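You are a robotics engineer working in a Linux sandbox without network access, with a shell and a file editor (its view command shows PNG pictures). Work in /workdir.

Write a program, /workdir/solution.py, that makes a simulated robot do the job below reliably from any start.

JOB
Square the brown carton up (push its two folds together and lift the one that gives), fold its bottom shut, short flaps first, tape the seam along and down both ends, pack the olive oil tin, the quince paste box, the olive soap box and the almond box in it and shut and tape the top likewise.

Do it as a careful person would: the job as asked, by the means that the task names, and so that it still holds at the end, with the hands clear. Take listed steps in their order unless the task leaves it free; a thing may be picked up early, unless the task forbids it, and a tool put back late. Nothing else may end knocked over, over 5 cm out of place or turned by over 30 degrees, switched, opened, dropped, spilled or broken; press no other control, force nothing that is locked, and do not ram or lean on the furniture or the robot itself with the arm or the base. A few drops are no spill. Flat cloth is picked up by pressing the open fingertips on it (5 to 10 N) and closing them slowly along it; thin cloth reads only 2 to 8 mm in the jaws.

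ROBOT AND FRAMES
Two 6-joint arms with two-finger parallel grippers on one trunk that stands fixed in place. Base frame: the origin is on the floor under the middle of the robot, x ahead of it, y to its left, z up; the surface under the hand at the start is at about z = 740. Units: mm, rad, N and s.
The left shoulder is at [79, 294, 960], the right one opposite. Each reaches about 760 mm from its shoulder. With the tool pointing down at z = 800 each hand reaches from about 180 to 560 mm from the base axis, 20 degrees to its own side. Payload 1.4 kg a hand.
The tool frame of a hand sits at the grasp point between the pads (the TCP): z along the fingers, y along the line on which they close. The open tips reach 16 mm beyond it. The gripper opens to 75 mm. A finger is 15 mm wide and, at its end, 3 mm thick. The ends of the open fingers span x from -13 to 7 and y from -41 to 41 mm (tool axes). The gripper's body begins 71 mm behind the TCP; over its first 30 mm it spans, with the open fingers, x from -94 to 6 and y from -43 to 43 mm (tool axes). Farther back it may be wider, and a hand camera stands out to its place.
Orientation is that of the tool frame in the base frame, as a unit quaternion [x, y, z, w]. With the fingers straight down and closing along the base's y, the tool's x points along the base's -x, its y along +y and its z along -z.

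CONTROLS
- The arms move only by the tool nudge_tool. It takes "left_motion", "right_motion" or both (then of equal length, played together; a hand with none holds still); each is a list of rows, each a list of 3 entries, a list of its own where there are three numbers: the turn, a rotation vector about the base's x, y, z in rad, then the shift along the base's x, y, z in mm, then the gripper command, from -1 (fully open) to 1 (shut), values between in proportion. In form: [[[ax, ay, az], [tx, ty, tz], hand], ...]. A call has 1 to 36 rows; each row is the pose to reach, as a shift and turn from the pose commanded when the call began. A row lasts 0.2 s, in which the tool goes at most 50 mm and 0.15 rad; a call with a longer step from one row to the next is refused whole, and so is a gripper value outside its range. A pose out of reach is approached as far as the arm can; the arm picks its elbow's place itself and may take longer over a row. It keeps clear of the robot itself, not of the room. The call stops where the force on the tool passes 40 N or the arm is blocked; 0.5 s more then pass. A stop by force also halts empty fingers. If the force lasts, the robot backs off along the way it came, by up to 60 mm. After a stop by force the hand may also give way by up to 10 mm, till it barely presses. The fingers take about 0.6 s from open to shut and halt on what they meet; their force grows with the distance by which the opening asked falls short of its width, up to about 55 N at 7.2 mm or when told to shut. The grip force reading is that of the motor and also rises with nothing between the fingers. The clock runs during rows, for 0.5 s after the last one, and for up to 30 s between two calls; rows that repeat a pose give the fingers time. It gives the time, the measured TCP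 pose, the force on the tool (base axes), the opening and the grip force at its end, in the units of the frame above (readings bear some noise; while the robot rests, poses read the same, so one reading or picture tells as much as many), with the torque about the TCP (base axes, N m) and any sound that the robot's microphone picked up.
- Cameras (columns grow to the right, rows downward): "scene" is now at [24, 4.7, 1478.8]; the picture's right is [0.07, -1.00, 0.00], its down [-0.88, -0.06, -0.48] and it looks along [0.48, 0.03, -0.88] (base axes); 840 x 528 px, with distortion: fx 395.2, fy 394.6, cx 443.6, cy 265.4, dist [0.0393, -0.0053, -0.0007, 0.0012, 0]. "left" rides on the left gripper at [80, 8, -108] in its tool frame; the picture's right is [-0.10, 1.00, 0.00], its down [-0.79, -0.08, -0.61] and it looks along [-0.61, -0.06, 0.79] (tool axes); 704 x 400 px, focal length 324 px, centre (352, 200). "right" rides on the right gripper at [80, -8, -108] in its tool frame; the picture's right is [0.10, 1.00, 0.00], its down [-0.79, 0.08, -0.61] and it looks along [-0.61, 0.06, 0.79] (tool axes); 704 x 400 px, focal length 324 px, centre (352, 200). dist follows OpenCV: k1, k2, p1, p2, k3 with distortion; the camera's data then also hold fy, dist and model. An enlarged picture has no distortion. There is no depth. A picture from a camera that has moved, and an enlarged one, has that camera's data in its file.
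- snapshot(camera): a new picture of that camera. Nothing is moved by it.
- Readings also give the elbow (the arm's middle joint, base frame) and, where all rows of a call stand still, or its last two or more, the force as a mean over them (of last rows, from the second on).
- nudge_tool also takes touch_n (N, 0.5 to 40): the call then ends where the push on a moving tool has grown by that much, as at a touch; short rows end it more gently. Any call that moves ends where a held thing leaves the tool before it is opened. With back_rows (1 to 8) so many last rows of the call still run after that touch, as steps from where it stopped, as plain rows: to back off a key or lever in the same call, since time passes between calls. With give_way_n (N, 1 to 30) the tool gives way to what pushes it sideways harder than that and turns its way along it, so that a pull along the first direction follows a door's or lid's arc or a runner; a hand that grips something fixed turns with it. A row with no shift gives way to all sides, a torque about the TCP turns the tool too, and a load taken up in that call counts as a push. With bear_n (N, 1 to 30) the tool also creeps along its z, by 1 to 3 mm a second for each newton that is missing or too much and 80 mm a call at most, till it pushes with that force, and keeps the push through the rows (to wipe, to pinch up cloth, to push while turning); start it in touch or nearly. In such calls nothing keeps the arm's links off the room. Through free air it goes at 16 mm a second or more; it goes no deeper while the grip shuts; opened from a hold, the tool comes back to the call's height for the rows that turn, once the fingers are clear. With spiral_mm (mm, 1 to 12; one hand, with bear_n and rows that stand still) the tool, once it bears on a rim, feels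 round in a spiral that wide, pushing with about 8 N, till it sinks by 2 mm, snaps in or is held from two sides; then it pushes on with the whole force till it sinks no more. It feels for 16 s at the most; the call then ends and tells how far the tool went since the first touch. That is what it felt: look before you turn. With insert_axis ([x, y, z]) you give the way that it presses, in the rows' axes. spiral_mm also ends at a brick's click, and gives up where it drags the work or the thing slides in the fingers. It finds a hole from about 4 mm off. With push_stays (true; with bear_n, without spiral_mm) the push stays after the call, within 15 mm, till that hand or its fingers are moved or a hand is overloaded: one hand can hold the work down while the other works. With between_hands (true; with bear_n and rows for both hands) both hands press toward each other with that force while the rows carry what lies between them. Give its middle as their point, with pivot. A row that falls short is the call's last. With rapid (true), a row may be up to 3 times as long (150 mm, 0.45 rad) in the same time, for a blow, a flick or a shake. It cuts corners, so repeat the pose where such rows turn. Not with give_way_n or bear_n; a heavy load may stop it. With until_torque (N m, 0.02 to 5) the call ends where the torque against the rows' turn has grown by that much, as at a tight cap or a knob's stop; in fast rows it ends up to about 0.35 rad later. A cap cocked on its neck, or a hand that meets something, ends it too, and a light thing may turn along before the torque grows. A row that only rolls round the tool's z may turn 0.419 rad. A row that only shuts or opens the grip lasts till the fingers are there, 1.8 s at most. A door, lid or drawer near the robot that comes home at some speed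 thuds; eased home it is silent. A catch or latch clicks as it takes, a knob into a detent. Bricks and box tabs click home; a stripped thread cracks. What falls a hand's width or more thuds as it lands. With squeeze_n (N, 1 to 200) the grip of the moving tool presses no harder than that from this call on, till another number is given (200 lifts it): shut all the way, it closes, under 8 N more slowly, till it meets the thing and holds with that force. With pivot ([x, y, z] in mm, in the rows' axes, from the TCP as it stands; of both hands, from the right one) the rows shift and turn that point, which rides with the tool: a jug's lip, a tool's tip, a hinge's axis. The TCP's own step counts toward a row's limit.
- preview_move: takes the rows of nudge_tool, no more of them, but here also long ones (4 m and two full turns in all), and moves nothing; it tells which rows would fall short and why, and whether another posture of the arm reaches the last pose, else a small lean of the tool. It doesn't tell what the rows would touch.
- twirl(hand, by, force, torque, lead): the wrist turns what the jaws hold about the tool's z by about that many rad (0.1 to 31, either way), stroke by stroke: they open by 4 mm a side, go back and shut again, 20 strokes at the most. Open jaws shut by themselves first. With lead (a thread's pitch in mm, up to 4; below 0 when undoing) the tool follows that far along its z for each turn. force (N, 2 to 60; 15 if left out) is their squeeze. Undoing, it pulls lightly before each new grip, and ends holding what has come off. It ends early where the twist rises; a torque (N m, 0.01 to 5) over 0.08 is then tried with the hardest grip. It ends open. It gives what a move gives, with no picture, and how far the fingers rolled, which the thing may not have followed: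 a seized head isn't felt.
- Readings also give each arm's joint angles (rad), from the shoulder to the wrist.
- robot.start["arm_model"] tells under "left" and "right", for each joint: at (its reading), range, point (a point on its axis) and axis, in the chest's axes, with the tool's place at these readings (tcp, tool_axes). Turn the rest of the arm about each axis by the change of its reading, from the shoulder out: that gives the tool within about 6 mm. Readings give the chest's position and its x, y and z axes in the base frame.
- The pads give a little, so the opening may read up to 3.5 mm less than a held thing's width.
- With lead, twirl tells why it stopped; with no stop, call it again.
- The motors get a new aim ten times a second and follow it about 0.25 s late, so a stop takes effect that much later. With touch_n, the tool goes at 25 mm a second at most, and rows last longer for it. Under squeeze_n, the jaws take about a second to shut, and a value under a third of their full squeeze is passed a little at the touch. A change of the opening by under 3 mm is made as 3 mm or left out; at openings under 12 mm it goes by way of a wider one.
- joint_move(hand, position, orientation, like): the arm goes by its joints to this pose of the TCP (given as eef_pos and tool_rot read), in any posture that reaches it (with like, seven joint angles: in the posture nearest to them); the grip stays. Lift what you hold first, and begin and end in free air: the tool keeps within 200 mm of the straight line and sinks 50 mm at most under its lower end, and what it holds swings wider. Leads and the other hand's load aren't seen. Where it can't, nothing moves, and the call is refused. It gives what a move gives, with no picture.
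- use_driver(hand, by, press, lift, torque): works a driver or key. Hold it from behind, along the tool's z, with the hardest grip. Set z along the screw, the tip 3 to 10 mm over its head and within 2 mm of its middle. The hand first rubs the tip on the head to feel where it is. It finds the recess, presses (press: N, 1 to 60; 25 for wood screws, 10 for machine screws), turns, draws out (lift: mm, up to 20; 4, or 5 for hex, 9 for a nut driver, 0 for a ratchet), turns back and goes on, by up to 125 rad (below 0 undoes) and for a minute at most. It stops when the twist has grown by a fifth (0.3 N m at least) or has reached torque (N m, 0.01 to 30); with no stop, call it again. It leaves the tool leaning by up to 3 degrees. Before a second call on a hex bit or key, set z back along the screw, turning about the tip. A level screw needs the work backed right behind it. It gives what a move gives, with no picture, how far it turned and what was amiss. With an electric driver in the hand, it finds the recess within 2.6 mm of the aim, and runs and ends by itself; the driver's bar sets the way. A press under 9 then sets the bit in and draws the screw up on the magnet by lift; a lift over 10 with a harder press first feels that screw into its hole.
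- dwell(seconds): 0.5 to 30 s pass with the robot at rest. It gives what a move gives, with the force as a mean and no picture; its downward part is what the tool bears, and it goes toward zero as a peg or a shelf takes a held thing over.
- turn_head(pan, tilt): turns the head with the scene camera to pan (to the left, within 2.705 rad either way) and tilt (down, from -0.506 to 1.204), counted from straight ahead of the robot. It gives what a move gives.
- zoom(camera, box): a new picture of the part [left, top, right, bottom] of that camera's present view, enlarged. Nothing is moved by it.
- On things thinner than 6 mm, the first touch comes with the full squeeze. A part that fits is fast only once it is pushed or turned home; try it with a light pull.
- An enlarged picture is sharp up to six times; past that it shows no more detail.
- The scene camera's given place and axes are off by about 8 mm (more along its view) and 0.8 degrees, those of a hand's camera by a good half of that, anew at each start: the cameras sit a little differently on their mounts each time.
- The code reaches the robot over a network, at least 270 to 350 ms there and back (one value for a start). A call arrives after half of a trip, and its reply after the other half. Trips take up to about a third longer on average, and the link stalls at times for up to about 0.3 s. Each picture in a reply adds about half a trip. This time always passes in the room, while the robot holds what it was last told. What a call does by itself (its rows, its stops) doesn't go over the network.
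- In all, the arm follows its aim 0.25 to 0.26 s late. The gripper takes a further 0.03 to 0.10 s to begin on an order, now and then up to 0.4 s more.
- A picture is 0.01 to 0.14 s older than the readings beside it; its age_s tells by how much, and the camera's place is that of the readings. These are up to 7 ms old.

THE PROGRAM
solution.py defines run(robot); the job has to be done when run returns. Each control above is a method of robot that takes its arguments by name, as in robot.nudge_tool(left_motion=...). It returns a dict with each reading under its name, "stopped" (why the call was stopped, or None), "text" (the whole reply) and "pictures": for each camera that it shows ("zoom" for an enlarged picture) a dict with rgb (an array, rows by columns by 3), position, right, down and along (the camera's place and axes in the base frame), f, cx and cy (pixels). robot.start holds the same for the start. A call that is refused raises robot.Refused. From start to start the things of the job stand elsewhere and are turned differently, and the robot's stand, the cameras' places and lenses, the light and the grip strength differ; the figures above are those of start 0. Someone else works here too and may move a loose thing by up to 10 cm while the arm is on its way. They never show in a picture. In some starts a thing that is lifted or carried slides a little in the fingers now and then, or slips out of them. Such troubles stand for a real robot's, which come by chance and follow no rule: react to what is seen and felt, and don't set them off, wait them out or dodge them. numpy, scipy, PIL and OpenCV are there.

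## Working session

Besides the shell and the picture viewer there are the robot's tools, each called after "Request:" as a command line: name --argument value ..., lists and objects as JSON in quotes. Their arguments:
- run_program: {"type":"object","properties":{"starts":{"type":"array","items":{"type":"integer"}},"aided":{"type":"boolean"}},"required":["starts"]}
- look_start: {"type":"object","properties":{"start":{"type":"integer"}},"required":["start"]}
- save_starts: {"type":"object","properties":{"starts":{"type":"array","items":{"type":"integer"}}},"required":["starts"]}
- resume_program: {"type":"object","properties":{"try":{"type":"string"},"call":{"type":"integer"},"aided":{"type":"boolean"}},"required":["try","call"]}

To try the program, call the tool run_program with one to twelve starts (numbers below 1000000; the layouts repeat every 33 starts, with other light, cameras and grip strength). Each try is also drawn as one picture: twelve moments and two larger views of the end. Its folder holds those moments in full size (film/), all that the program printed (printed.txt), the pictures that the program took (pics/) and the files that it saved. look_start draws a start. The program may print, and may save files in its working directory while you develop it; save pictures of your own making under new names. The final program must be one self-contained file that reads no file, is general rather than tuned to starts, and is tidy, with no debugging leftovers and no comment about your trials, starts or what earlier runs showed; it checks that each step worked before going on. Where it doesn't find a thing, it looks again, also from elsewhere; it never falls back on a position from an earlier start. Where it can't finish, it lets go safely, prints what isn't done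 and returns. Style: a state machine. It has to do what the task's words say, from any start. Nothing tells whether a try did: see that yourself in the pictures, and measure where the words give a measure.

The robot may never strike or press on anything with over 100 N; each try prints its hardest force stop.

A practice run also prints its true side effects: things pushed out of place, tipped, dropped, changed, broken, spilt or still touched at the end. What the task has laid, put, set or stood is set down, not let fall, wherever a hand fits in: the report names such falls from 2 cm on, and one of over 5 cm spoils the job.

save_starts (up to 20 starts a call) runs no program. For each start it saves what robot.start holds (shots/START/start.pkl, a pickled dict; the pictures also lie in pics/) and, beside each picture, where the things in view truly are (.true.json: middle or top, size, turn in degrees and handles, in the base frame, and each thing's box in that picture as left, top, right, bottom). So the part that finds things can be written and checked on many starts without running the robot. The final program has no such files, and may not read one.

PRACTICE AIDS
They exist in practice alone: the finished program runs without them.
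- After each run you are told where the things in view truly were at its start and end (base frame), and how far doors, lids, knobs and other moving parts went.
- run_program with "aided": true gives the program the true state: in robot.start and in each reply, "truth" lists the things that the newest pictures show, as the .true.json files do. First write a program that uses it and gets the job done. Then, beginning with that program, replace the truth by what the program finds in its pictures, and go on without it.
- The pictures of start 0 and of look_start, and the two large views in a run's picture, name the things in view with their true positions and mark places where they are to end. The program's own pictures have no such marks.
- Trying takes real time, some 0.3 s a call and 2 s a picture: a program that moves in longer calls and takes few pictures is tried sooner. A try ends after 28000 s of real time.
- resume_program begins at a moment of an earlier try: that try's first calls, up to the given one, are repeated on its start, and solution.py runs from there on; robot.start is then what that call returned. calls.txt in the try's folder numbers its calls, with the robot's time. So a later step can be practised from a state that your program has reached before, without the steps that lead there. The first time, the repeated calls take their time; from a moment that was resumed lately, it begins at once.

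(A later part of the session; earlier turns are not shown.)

```bash
cd /workdir; cat dev/lib.py dev/x.py
```

```text
np.set_printoptions(suppress=True,precision=1,linewidth=170)
TABLE=740.0
OPEN,SHUT=-1.0,1.0
def A(*v): return np.array(v,float)
def unit(v): v=np.asarray(v,float); return v/np.linalg.norm(v)
def rot(axis,a): return Ro.from_rotvec(unit(axis)*a).as_matrix()
def rvec(R): return Ro.from_matrix(R).as_rotvec()
def opening(mm): return float(np.clip(1-2*mm/75.0,-1,1))
def feasible(h,p,R):
    q,m=ik(h,p,R)
    if m>=0.03: return p,R
    while q is None or q[2]-BEND<0.05:
        p=p-2*unit(p-R@A(44,0,166.3)-A(60,300*SIDE[h],960)); q,m=ik(h,p,R)
    return fk(h,np.clip(q,LO+0.03,HI-0.03))[:2]
class Bot:
    def __init__(s,robot):
        s.mem={}; s.robot=robot; s.r=robot.start; s.p={}; s.R={}; s.g={}
        for h in SIDE:
            s.sync(h); s.g[h]=opening(s.r[h+'_grip_width'])
            if s.r[h+'_grip_force']>5: s.g[h]=SHUT
    def pos(s,h): return A(*s.r[h+'_eef_pos'])
    def ori(s,h): return Ro.from_quat(s.r[h+'_tool_rot']).as_matrix()
    def force(s,h): return A(*s.r.get(h+'_mean force',s.r[h+'_contact_force']))
    def width(s,h): return s.r[h+'_grip_width']
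    def joints(s,h): return np.delete(s.r[h+'_joint angles'],2)
    def sync(s,h): s.p[h]=s.pos(h); s.R[h]=s.ori(h)
    def jump(s,h,p,R):
        s.r=s.robot.joint_move(hand=h,position=[float(v) for v in p],orientation=quat(R))
        s.p[h]=A(*p); s.R[h]=R
        if s.r['stopped']: s.sync(h); print('jump stopped',s.r['stopped'])
    def move(s,speed=150,turn=0.6,hold=0,**kw):
        """left=/right= lists of (p,R,grip) waypoints"""
        paths={h:kw.pop(h) for h in SIDE if h in kw}
        paths={h:([w] if isinstance(w,tuple) else w) for h,w in paths.items()}
        cur={h:(s.p[h],s.R[h],s.g[h]) for h in paths}; rows={h:[] for h in paths}
        for k in range(max(len(w) for w in paths.values())):
            nxt={};n=1
            for h,w in paths.items():
                t=tuple(w[min(k,len(w)-1)])+(None,None)
                nxt[h]=tuple(cur[h][i] if t[i] is None else t[i] for i in range(3))
                n=max(n,np.linalg.norm(nxt[h][0]-cur[h][0])/min(speed*0.2,49),np.linalg.norm(rvec(nxt[h][1]@cur[h][1].T))/min(turn*0.2,0.147))
            n=int(np.ceil(n-1e-6))
            for h in paths:
                v=rvec(nxt[h][1]@cur[h][1].T)
                for i in range(1,n+1):
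                    rows[h].append((cur[h][0]+(nxt[h][0]-cur[h][0])*i/n,Ro.from_rotvec(v*i/n).as_matrix()@cur[h][1],nxt[h][2]))
            cur=nxt
        for h in rows: rows[h]+=[rows[h][-1]]*hold
        for h in rows:
            m=min(ik(h,w[0],w[1])[1] for w in rows[h])
            if m<0.02: print('!! reach',h,round(m,2),rows[h][-1][0])
            rows[h]=[feasible(h,w[0],w[1])+(w[2],) for w in rows[h]]
        n=len(next(iter(rows.values())))
        for i in range(0,n,36):
            args={h+'_motion':[[rvec(R@s.R[h].T).tolist(),(p-s.p[h]).tolist(),float(g)] for p,R,g in w[i:i+36]] for h,w in rows.items()}
            s.r=s.robot.nudge_tool(**args,**kw)
            for h,w in rows.items(): s.p[h],s.R[h],s.g[h]=w[i:i+36][-1]
            extra=[l for l in s.r['text'].split('\n') if not l.startswith(('stops so','t:','left_','right_','chest','head pan','left joints','right joints'))]
            if extra: print('  >>',[e[:100] if 'reach' not in e else e for e in extra])
            pass
            if s.r['stopped']:
                for h in SIDE: s.sync(h)
                return s.r['stopped']
    def settle(s,n=2,tol=2.0,**want):
        for _ in range(n):
            e={h:(w[0]-s.pos(h),w[1]@s.ori(h).T) for h,w in want.items()}
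            if max(np.linalg.norm(d) for d,_ in e.values())<tol: return
            s.move(**{h:(s.p[h]+d,D@s.R[h]) for h,(d,D) in e.items()},hold=1)
    def show(s,tag,*hs):
        for h in hs or SIDE:
            print(f"{tag} t{s.r['t']:.0f} {h[0]} p{s.pos(h)} e{s.pos(h)-s.p[h]} a{np.degrees(rvec(s.ori(h)@s.R[h].T))} F{s.force(h)} w{s.width(h)}")
    def snap(s,cam='scene'):
        r=s.robot.snapshot(camera=cam); s.last_t=r.get('t',s.r['t']); s.truth={t['name']:t for t in r.get('truth',[])} if isinstance(r.get('truth'),list) else {t['name']:t for t in r.get('truth',{}).get('things',[])}
        return r['pictures'][cam]
    def carton(s,tag=''):
        o=[]
        for n,t in s.truth.items():
            if n=='brown carton': o.insert(0,f"c{t['centre']} y{t['yaw']} t{t['tilt']}")
            elif 'now' in t: o.append(''.join(w[0] for w in n.split()[2:])+f"={t['now']:.0f}")
        print('   ',tag,' '.join(o))
def tip(p,R,d=16): return np.asarray(p,float)-R[:,2]*d
def jac(hand,q):
    p,R,_=fk(hand,q); J=np.zeros((6,6))
    for i in range(6):
        d=np.zeros(6); d[i]=1e-5
        p2,R2,_=fk(hand,q+d); J[:3,i]=(p2-p)/1e-2; J[3:,i]=rvec(R2@R.T)/1e-5
    return J
def lagrec(b):
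    with open('lag.jsonl','a') as f:
        for h in SIDE:
            q=ik(h,b.p[h],b.R[h])[0]
            if q is not None: f.write(json.dumps([h,q.tolist(),b.joints(h).tolist(),b.force(h).tolist(),b.r[h+'_torque']])+'\n')
STIFF=np.array([80,80,80,10,10,10.])
def press(hand,p,R,F,at=None):
    """commanded pose that makes the tool at (p,R) push with F at the point `at` (default: the fingertips)"""
    p,R=feasible(hand,p,R); q,m=ik(hand,p,R)
    arm=(R[:,2]*14 if at is None else np.asarray(at)-p)/1000
    F=np.asarray(F,float)
    return fk(hand,q+jac(hand,q).T@np.r_[F,np.cross(arm,F)]/STIFF)[:2]
import pickle, glob
class Counted:
    """dev only: counts calls and stores the commanded pose so that a resumed try knows it"""
    def __init__(s,robot): s._r=robot; s.start=robot.start; s.Refused=robot.Refused
    def __getattr__(s,n): return getattr(s._r,n)
def mark(b,tag):
    print('MARK',tag,'t',b.last_t)
    pickle.dump((b.p,b.R,b.g,getattr(b,'mem',{})),open(f'mark_{b.last_t:.1f}.pkl','wb'))
def restore(b,run):
    fs=sorted(glob.glob(f'/workdir/runs/{run}_*/mark_*.pkl'),key=lambda f:abs(float(f.split('_')[-1][:-4])-b.r['t']))
    b.p,b.R,b.g,b.mem=pickle.load(open(fs[0],'rb')); print('restored',fs[0][14:],b.r['t'])
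Z=A(0,0,1);X=A(1,0,0);Y=A(0,1,0)
def T(b,n): return b.truth['brown carton'+(' '+n if n else '')]
def clampR(hand,pitch,beta=1.0,Yw=np.eye(3)):
    n=A(0,-SIDE[hand],0); d=A(np.cos(pitch),0,-np.sin(pitch))
    return Yw@frame(n*np.sin(beta)+d*np.cos(beta),x=n)
def jpath(b,hand,p,R,g=None,n=8):
    q0=ik(hand,b.p[hand],b.R[hand])[0]; q1,m=ik(hand,p,R)
    if m<0.02: print('!! jpath',hand,m)
    return [fk(hand,q0+(q1-q0)*t)[:2]+(g,) for t in np.linspace(0,1,n+1)[1:]]
def square(b,overs=(142,)):
    tl,tr,F=0.7,0.0,24
    b.snap(); c=A(*T(b,'')['centre']); a=np.radians(T(b,'')['yaw']); u=A(np.cos(a),np.sin(a),0)
    Yw=Rz(a+np.pi/2)
    RL=Yw@Rx(-tl)@DOWN; RR=Yw@Rx(tr)@DOWN
    pl=c-u*125; pr=c+u*275; pl[2]=pr[2]=770
    b.move(left=[(tip(pl,RL)+Z*50,RL,SHUT),(tip(pl,RL),)],right=[(tip(pr,RR)+Z*50,RR,SHUT),(tip(pr,RR),)],hold=1)
    for h in SIDE:
        b.move(**{h:(b.p[h]-[0,0,45],)},speed=20,touch_n=5); b.show('touch',h)
    L0,R0=b.p['left']+u*14,b.p['right']-u*14
    b.move(left=press('left',L0,RL,u*3+[0,0,-3]),right=press('right',R0,RR,-u*3+[0,0,-1]),speed=40,hold=1)
    b.move(left=press('left',L0,RL,u*F+[0,0,-3]),right=press('right',R0,RR,-u*F),speed=60,hold=1); b.show('push')
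    b.move(right=press('right',R0+[0,0,35],RR,-u*F+[0,0,2]),speed=30,hold=1); b.show('lift')
    b.snap(); b.carton()
    c=A(*T(b,'')['centre']); H=c+u*110+[0,0,2]
    def at(deg,k=1,off=0):
        th=np.radians(deg); R=Yw@Rx(-np.interp(deg,[60,120],[0,0.5]))@Ry(-np.interp(deg,[30,100],[0,0.55]))@DOWN
        e=u*np.cos(th)+Z*np.sin(th); t=-u*np.sin(th)+Z*np.cos(th)
        p=H+e*152+R[:,2]*np.interp(deg,[20,90],[10,16])-R[:,1]*(8+off)
        F=-e*np.interp(deg,[20,50,90,115,140],[10,5,3,5,3])+t*np.interp(deg,[90,115],[1.5,2.5])
        return press('right',tip(p,R),R,F*k)
    RL2=Yw@Rx(-1.1)@DOWN; Lt=L0+RL[:,2]*16
    b.move(left=press('left',L0,RL,u*10+[0,0,-3]),right=at(22),speed=60)
    b.move(left=press('left',L0,RL,u*5+[0,0,-3]),right=[at(d) for d in (30,40,50)],speed=60)
    b.move(left=press('left',tip(Lt,RL2),RL2,u*2+[0,0,-3]),right=[at(d) for d in (60,70,80,90)],speed=80)
    b.move(right=[at(d) for d in (100,110,122)],speed=80)
    b.move(left=[(b.p['left']-u*20+Z*15,),(b.p['left']-u*170+Z*80,)])
    b.move(right=[at(d) for d in np.linspace(122,overs[0],5)],speed=60,hold=2); b.snap(); b.carton('over'); b.show('over','right')
    b.move(right=[at(d,0) for d in np.linspace(overs[0],70,7)[1:]]+[at(70,0,30)],speed=80,hold=2); b.snap(); b.carton('free')
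def turn(b,c,yaw,z1,F=6):
    """c: middle of the walls; lifts and turns near side up; z1: height of middle afterwards"""
    Yw=Rz(yaw); p0,p1=np.radians(25),np.radians(115)
    def pose(h,pitch,cc,gap,F):
        R=clampR(h,pitch,1.0,Yw); n=Yw@A(0,-SIDE[h],0)
        return press(h,tip(cc-n*(113+gap),R,17),R,n*F)+(OPEN,)
    b.move(**{h:jpath(b,h,*pose(h,p0,c+Z*60,50,0)) for h in SIDE})
    b.move(**{h:pose(h,p0,c,15,0) for h in SIDE},hold=1); b.show('beside'); b.snap(); b.carton()
    b.move(**{h:pose(h,p0,c,0,F) for h in SIDE},speed=40,hold=1); b.show('clamp'); b.snap(); b.carton()
    up=A(c[0],c[1],TABLE+165)
    b.move(**{h:[pose(h,p0,up,0,F)]+[pose(h,p,up,0,F) for p in np.linspace(p0,p1,7)[1:4]] for h in SIDE},speed=80,turn=0.4); b.snap(); b.carton('mid')
    b.move(**{h:[pose(h,p,up,0,F) for p in np.linspace(p0,p1,7)[4:]] for h in SIDE},speed=80,turn=0.4,hold=1); b.show('turned'); b.snap(); b.carton('turned')
    dn=A(c[0],c[1],z1)
    b.move(**{h:pose(h,p1,dn,0,F) for h in SIDE},speed=40,hold=1); b.show('down'); b.snap(); b.carton('down')
    b.move(**{h:[pose(h,p1,dn,0,0),pose(h,p1,dn,40,0)] for h in SIDE},speed=60,hold=1); b.snap(); b.carton('free')
def Rp(p): return Ry(-(np.pi/2-np.radians(p)))@DOWN
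def stand(b,c,yaw,cf,yaw1=0,sq=8):
    """c: middle of the lying sleeve; cf: middle (x,y) of the standing one"""
    Yw=Rz(yaw); c=A(c[0],c[1],TABLE)
    def near(h,back,up): 
        R=Yw@Rp(20); return tip(c+Yw@A(-92-back,111.5*SIDE[h],64+up),R),R
    b.move(**{h:jpath(b,h,*near(h,42,110),opening(45)) for h in SIDE})
    b.move(**{h:[near(h,40,10),near(h,0,0)] for h in SIDE},speed=100,hold=1); b.show('at')
    b.move(**{h:(None,None,SHUT) for h in SIDE},hold=3,squeeze_n=sq); b.show('shut'); b.snap(); b.carton('shut')
    if min(b.width(h) for h in SIDE)<1.5: raise SystemExit('missed')
    P0=c+Yw@A(120,0,0); P1=A(cf[0],cf[1],TABLE)-Rz(yaw1)@X*77
    def pose(h,rho,pitch,lift=0):
        t=min(rho/55,1); W=Rz(yaw+(yaw1-yaw)*t); R=W@Rp(pitch)
        g=P0+(P1-P0)*t+W@Ry(np.radians(rho))@A(-215,111.5*SIDE[h],68)+Z*lift
        return tip(g,R),R
    b.move(**{h:[pose(h,r,20+r,np.interp(r,[0,10,45,55],[5,15,15,-2])) for r in np.linspace(0,55,8)] for h in SIDE},speed=100,turn=0.4,hold=1); b.show('55'); b.snap(); b.carton('55')
    for h in SIDE:
        b.move(**{h:[(None,None,opening(20))]*3+[pose(h,55,38,-2),(None,None,SHUT)]},hold=4); b.show('regrip',h)
    b.snap(); b.carton('regripped')
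    b.move(**{h:[pose(h,r,r-17,-2) for r in np.linspace(55,90,5)] for h in SIDE},speed=80,hold=1); b.show('90'); b.snap(); b.carton('90')
    b.move(**{h:(None,None,opening(45)) for h in SIDE},hold=3,squeeze_n=200)
    W=Rz(yaw1)
    b.move(**{h:[(b.p[h]+W@[-25,0,70],W@Rp(58)),(b.p[h]+W@[-40,70*SIDE[h],70],W@Rp(50))] for h in SIDE},speed=80,hold=1); b.snap(); b.carton('free')
def finger(h,t,least=0.0,margin=0.2):
    """the most upright tool that reaches t with its tips"""
    d=A(t[0]-60,t[1]-300*SIDE[h],0); d=unit(d)
    for tilt in np.arange(least,1.2,0.05):
        R=rot(np.cross(d,Z),tilt)@Rz(np.arctan2(d[1],d[0]))@DOWN
        if ik(h,tip(t,R),R)[1]>margin: break
    return tip(t,R),R
def drag(b,c,yaw,c1,yaw1,F=5):
    def pts(t):
        m=c+(c1-c)*t; a=yaw+(yaw1-yaw)*t; u=A(np.cos(a),np.sin(a),0)
        return {'left':m-u*60,'right':m+u*180}
    def pose(h,t,z,F):
        q=pts(t)[h]; p,R=finger(h,A(q[0],q[1],z),0.3); return press(h,p,R,-Z*F)+(SHUT,)
    b.move(**{h:jpath(b,h,*pose(h,0,830,0)) for h in SIDE})
    b.move(**{h:pose(h,0,750,F) for h in SIDE},speed=80,hold=1); b.show('on')
    b.move(**{h:[pose(h,t,750,F) for t in np.linspace(0,1,6)[1:]] for h in SIDE},speed=80,hold=1); b.show('dragged')
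    b.move(**{h:pose(h,1,850,0) for h in SIDE},speed=100); b.snap(); b.carton('dragged')
def park(b,name,to):
    t=b.truth[name]; c=A(*t['centre']); a=(t['yaw']+90)%180-90; R=Rz(np.radians(a))@DOWN
    b.move(left=[(c+Z*100,R,OPEN),(c+Z*10,)],hold=1)
    b.move(left=(None,None,SHUT),hold=4,squeeze_n=20)
    d=A(to[0],to[1],c[2])
    b.move(left=[(c+Z*65,),(d+Z*65,),(d+Z*8,)],hold=1)
    b.move(left=(None,None,OPEN),hold=3,squeeze_n=200); b.move(left=(b.p['left']+Z*100,))
def mid(b):
    """middle of the standing carton and its yaw from the truth"""
    f,k=A(*T(b,'')['centre']),A(*T(b,'back wall')['centre'])
    return (f+k)/2,np.radians(T(b,'')['yaw']+90)
def sideR(h,beta,lean=0.0):
    """tool pointing inward and down, camera outward, fingers closing along x"""
    return Ry(-lean)@frame(A(0,-SIDE[h]*np.sin(beta),-np.cos(beta)),x=Y*SIDE[h])
def carton_tools(c,yaw,zh):
    Yw=Rz(yaw); O=A(c[0],c[1],zh)
    def put(h,p,R,F=(0,0,0),w=0,which=0):
        """the near (-1) or far (1) fingertip, or their middle, at p (carton axes)"""
        R=Yw@R; p=O+Yw@np.asarray(p,float); s=np.sign(R[:,1]@Yw@X)
        t=p-R[:,1]*s*which*(w/2+1.5)
        return press(h,tip(t,R),R,Yw@np.asarray(F,float),p)+(opening(w),)
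    return put
def arc(hinge,n,deg,r,off=0):
    a=np.radians(deg); out=Z*np.sin(a)-n*np.cos(a)
    return hinge+(Z*np.cos(a)+n*np.sin(a))*r+out*(4+off),out
def shorts(b,c,yaw,zh,over=130):
    put=carton_tools(c,yaw,zh)
    def pose(h,deg,F=0,off=0,r=58):
        n=-Y*SIDE[h]; p,out=arc(-n*112-Z*3.5,n,deg,r,off)
        return put(h,p,sideR(h,np.interp(deg,[0,45,90,135],[0.9,0.75,0.55,0.45]),np.interp(deg,[0,90],[0.35,0.12])),-out*F)
    b.move(**{h:[(b.p[h]+[0,SIDE[h]*50,10],)] for h in SIDE})
    b.move(**{h:jpath(b,h,*pose(h,0,0,30)) for h in SIDE},hold=1)
    b.move(**{h:[pose(h,d,np.interp(d,[0,40],[2,4])) for d in np.linspace(0,over,10)] for h in SIDE},speed=80,hold=12); b.snap(); b.carton('over')
    b.move(**{h:[pose(h,d) for d in np.linspace(over,90,4)]+[pose(h,90,0,50,20)] for h in SIDE},speed=100,hold=1); b.snap(); b.carton('free')
def crease(b,c,yaw,zh):
    put=carton_tools(c,yaw,zh); B=0.88
    def fork(h,x,z,lean,w,F=0,back=0,which=-1,y=80):
        R=sideR(h,B,lean); return put(h,A(x,y*SIDE[h],z)-R[:,2]*back,R,-Z*F,w,which)
    b.move(**{h:[fork(h,45,5,0.3,75,0,75)] for h in SIDE},hold=1)
    b.move(**{h:[fork(h,45,5,0.3,75)]+[fork(h,np.interp(t,[0,0.25],[50,63]),np.interp(t,[0.5,1],[-10,-4]),np.interp(t,[0,0.6,1],[0.3,0.85,1.2]),np.interp(t,[0,0.25,0.75],[75,62,10]),2) for t in np.linspace(0,1,16)] for h in SIDE},speed=80,hold=2); b.snap(); b.carton('pinch'); b.show('pinch')
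def longs(b,c,yaw,zh,ys=78):
    put=carton_tools(c,yaw,zh); B=0.88
    def grip(h,deg,r,beta,w,F=0,back=0):
        R=sideR(h,beta,np.radians(deg+2)); p,out=arc(A(77,ys*SIDE[h],0),-X,deg,r,-4); return put(h,p-R[:,2]*back,R,-Z*F,w)
    b.move(right=grip('right',59,10,B,0),hold=3,squeeze_n=12)
    b.move(left=[grip('left',59,10,B,18),grip('left',59,20,1.25,18),grip('left',59,46,1.25,18)],speed=60)
    b.move(left=(None,None,SHUT),hold=4,squeeze_n=12); b.snap(); b.carton('shallow'); b.show('shallow')
    b.move(right=[grip('right',59,12,B,24)]*2+[grip('right',56,20,1.1,30,0,10),grip('right',56,25,1.1,36,0,80)],speed=80,squeeze_n=200); b.snap(); b.carton('out')
    b.move(left=[grip('left',d,46,1.25,0,F) for d,F in ((62,3),(67,4),(72,5))],speed=60,hold=1); b.snap(); b.carton('72'); b.show('72','left')
    def far(deg,lean,w,F=0,beta=B):
        p,out=arc(A(77,ys,0),-X,deg,46); return put('left',p,sideR('left',beta,lean),-Z*F,w,1)
    b.move(left=[far(np.interp(t,[0,0.5,1],[72,74,90]),np.interp(t,[0,0.5,1],[1.25,0.4,-0.12]),np.interp(t,[0,0.45],[8,46]),np.interp(t,[0,0.5,1],[6,7,11]),np.interp(t,[0.3,0.8],[1.25,B])) for t in np.linspace(0,1,15)],speed=80,hold=1,squeeze_n=200); b.snap(); b.carton('far'); b.show('far','left')
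    b.move(left=[far(90,-0.12,w,11) for w in np.linspace(40,0,6)])
    def near(deg,F=0,off=0,y=ys-60,r=54):
        p,out=arc(A(-77,y,0),X,deg,r,off); return put('right',p,sideR('right',B,np.interp(deg,[0,90],[0.7,0.25])),-out*F)
    b.move(right=[near(0,0,35,-170),near(0,0,25)],speed=140)
    b.move(right=[near(d,np.interp(d,[0,40],[2,4])) for d in np.linspace(0,45,4)],speed=80,hold=1); b.snap(); b.carton('45')
    b.move(right=[near(d,np.interp(d,[45,90],[4,8])) for d in np.linspace(45,90,4)],speed=80,hold=1); b.snap(); b.carton('90'); b.show('90')
    hold=put('left',A(0,ys,4),sideR('left',B),-Z*14,60)
    b.move(left=[far(90,-0.12,w,11) for w in np.linspace(10,60,6)]+[hold],speed=80,hold=1)
    b.move(right=[near(90,0,15),near(90,0,70,-150)],speed=100,hold=1); b.snap(); b.carton('held'); b.show('held','left')
def opposed(b,c,yaw,zh,Fs=(2,5),degs=np.linspace(0,90,10),ys=22,r=56):
    put=carton_tools(c,yaw,zh)
    def pose(h,deg,F=0,off=0,y=ys):
        s=SIDE[h]; p,out=arc(A(77*s,y*s,0),-X*s,deg,r,off)
        lean=-s*np.interp(deg,[0,90],[0.4,0.15])
        if h=='right': return put(h,p,Rp(np.interp(deg,[0,90],[35,55])),-out*F,30)
        return put(h,p,sideR(h,0.85,lean),-out*F)
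    return pose
def swing(b,c,yaw,c1,yaw1,zh,h='left'):
    def pose(t,w,back=0):
        put=carton_tools(A(*c[:2])+(A(*c1[:2])-A(*c[:2]))*t,yaw+(yaw1-yaw)*t,zh); R=sideR(h,0.85)
        return put(h,A(-77,0,45)-R[:,2]*back,R,w=w)
    b.move(**{h:jpath(b,h,*pose(0,50,70))+[pose(0,50)]},hold=1)
    b.move(**{h:pose(0,0)},hold=4,squeeze_n=15)
    b.move(**{h:[pose(t,0) for t in np.linspace(0,1,6)[1:]]},speed=80,turn=0.4,hold=1)
    b.move(**{h:[pose(1,40)]*3+[pose(1,40,70)]},squeeze_n=200); b.snap(); b.carton('swung'); b.want=(c1,yaw1)
def aim(az,beta,lean=0.0):
    return Rz(np.radians(az))@Rx(np.radians(lean))@Ry(-np.radians(beta))@DOWN
def shorts(b,c,yaw,zh,over=152):
    put=carton_tools(c,yaw,zh); I=np.interp
    def pose(h,deg,F=0,off=0,r=None):
        n=-Y*SIDE[h]; p,out=arc(-n*112-Z*3.5,n,deg,r or I(deg,[90,150],[56,46]),off)
        az=-90 if h=='left' else I(deg,[0,90],[55,65])
        return put(h,p,aim(az,I(deg,[0,45,90,150],[52,43,32,18])),-out*F)
    b.move(**{h:jpath(b,h,*pose(h,0,0,30)) for h in SIDE},hold=1)
    b.move(**{h:[pose(h,d,I(d,[0,15,50,90,150],[0,6,5,4,6])) for d in np.linspace(0,over,12)] for h in SIDE},speed=80,hold=15); b.snap(); b.carton('over'); b.show('over')
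    b.move(**{h:[pose(h,d) for d in np.linspace(over,90,4)]+[pose(h,80,0,60,30)] for h in SIDE},speed=100,hold=1); b.snap(); b.carton('free')
def shut(b,c,yaw,zh,B=76):
    put=carton_tools(c,yaw,zh); I=np.interp
    def pinch(deg,w,F=0,Fx=0,back=0):
        p,out=arc(A(77,85+back,0),-X,deg,34,-4); return put('left',p,Ry(-np.radians(deg))@aim(-90,B),-Z*F-X*Fx-Y*F*0.08,w)
    def prod(x,y,z,F=0): return put('right',A(x,y,z),aim(80,55),-Z*F)
    def near(deg,F=0,off=0,y=55,r=48,down=0):
        p,out=arc(A(-77,y,0),X,deg,r,off); return put('right',p,aim(0,I(deg,[0,90],[55,48])),-out*F-Z*down)
    b.move(left=jpath(b,'left',*pinch(0,50,back=65)),right=jpath(b,'right',*prod(-20,-62,45)),hold=1)
    b.move(left=pinch(0,50),right=prod(-20,-62,20),speed=80,hold=1)
    b.move(left=pinch(0,0),hold=4,squeeze_n=40)
    b.move(left=pinch(0,0,7),right=prod(-20,-62,-12,2),speed=80,hold=1); b.snap(); b.carton('pinch'); b.show('pinch')
    b.move(left=[pinch(d,0,7) for d in np.linspace(0,84,8)[1:]]+[pinch(84,0,8)],speed=80,turn=0.5,hold=1); b.snap(); b.carton('rolled'); b.show('rolled','left')
    b.move(right=[prod(-20,-70,60),near(0,0,0,-60,140),near(0,0,50,-20,130),near(0,0,35,20,70),near(0,0,25)],hold=1)
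    ds=[0,5,10,15,20,35,50,65]; Fs=[0,4,8,12,15,11,8,6]; ff=[0,3,7,10,10,7,5,3]
    b.move(right=[near(d,F) for d,F in zip(ds,Fs)],left=[pinch(84,0,8,F) for F in ff],speed=60,hold=10); b.snap(); b.carton('near'); b.show('near')
    b.move(right=near(65,0,down=6),left=[pinch(84,0,6),pinch(60,0,4),pinch(46,0,1)],speed=100,hold=1)
    b.move(left=pinch(46,30),hold=3,squeeze_n=200); b.move(left=pinch(46,30,back=60),right=near(90,0,down=10,y=40),hold=8); b.snap(); b.carton('out')
    b.move(right=[near(90,0,0),near(60,0,5),near(45,0,55)],speed=100,hold=1); b.snap(); b.carton('free')
def astride(b,c,yaw,zh,y=70,F=14):
    put=carton_tools(c,yaw,zh)
    def at(x,z,F=0): return put('left',A(x,y,z),aim(-90,50),-Z*F,75)
    b.move(left=jpath(b,'left',*at(-5,90)),hold=1)
    b.move(left=[at(-5,45),at(0,8,6),at(0,4,F)],speed=80,hold=1); b.snap(); b.carton('astride'); b.show('astride','left')
```

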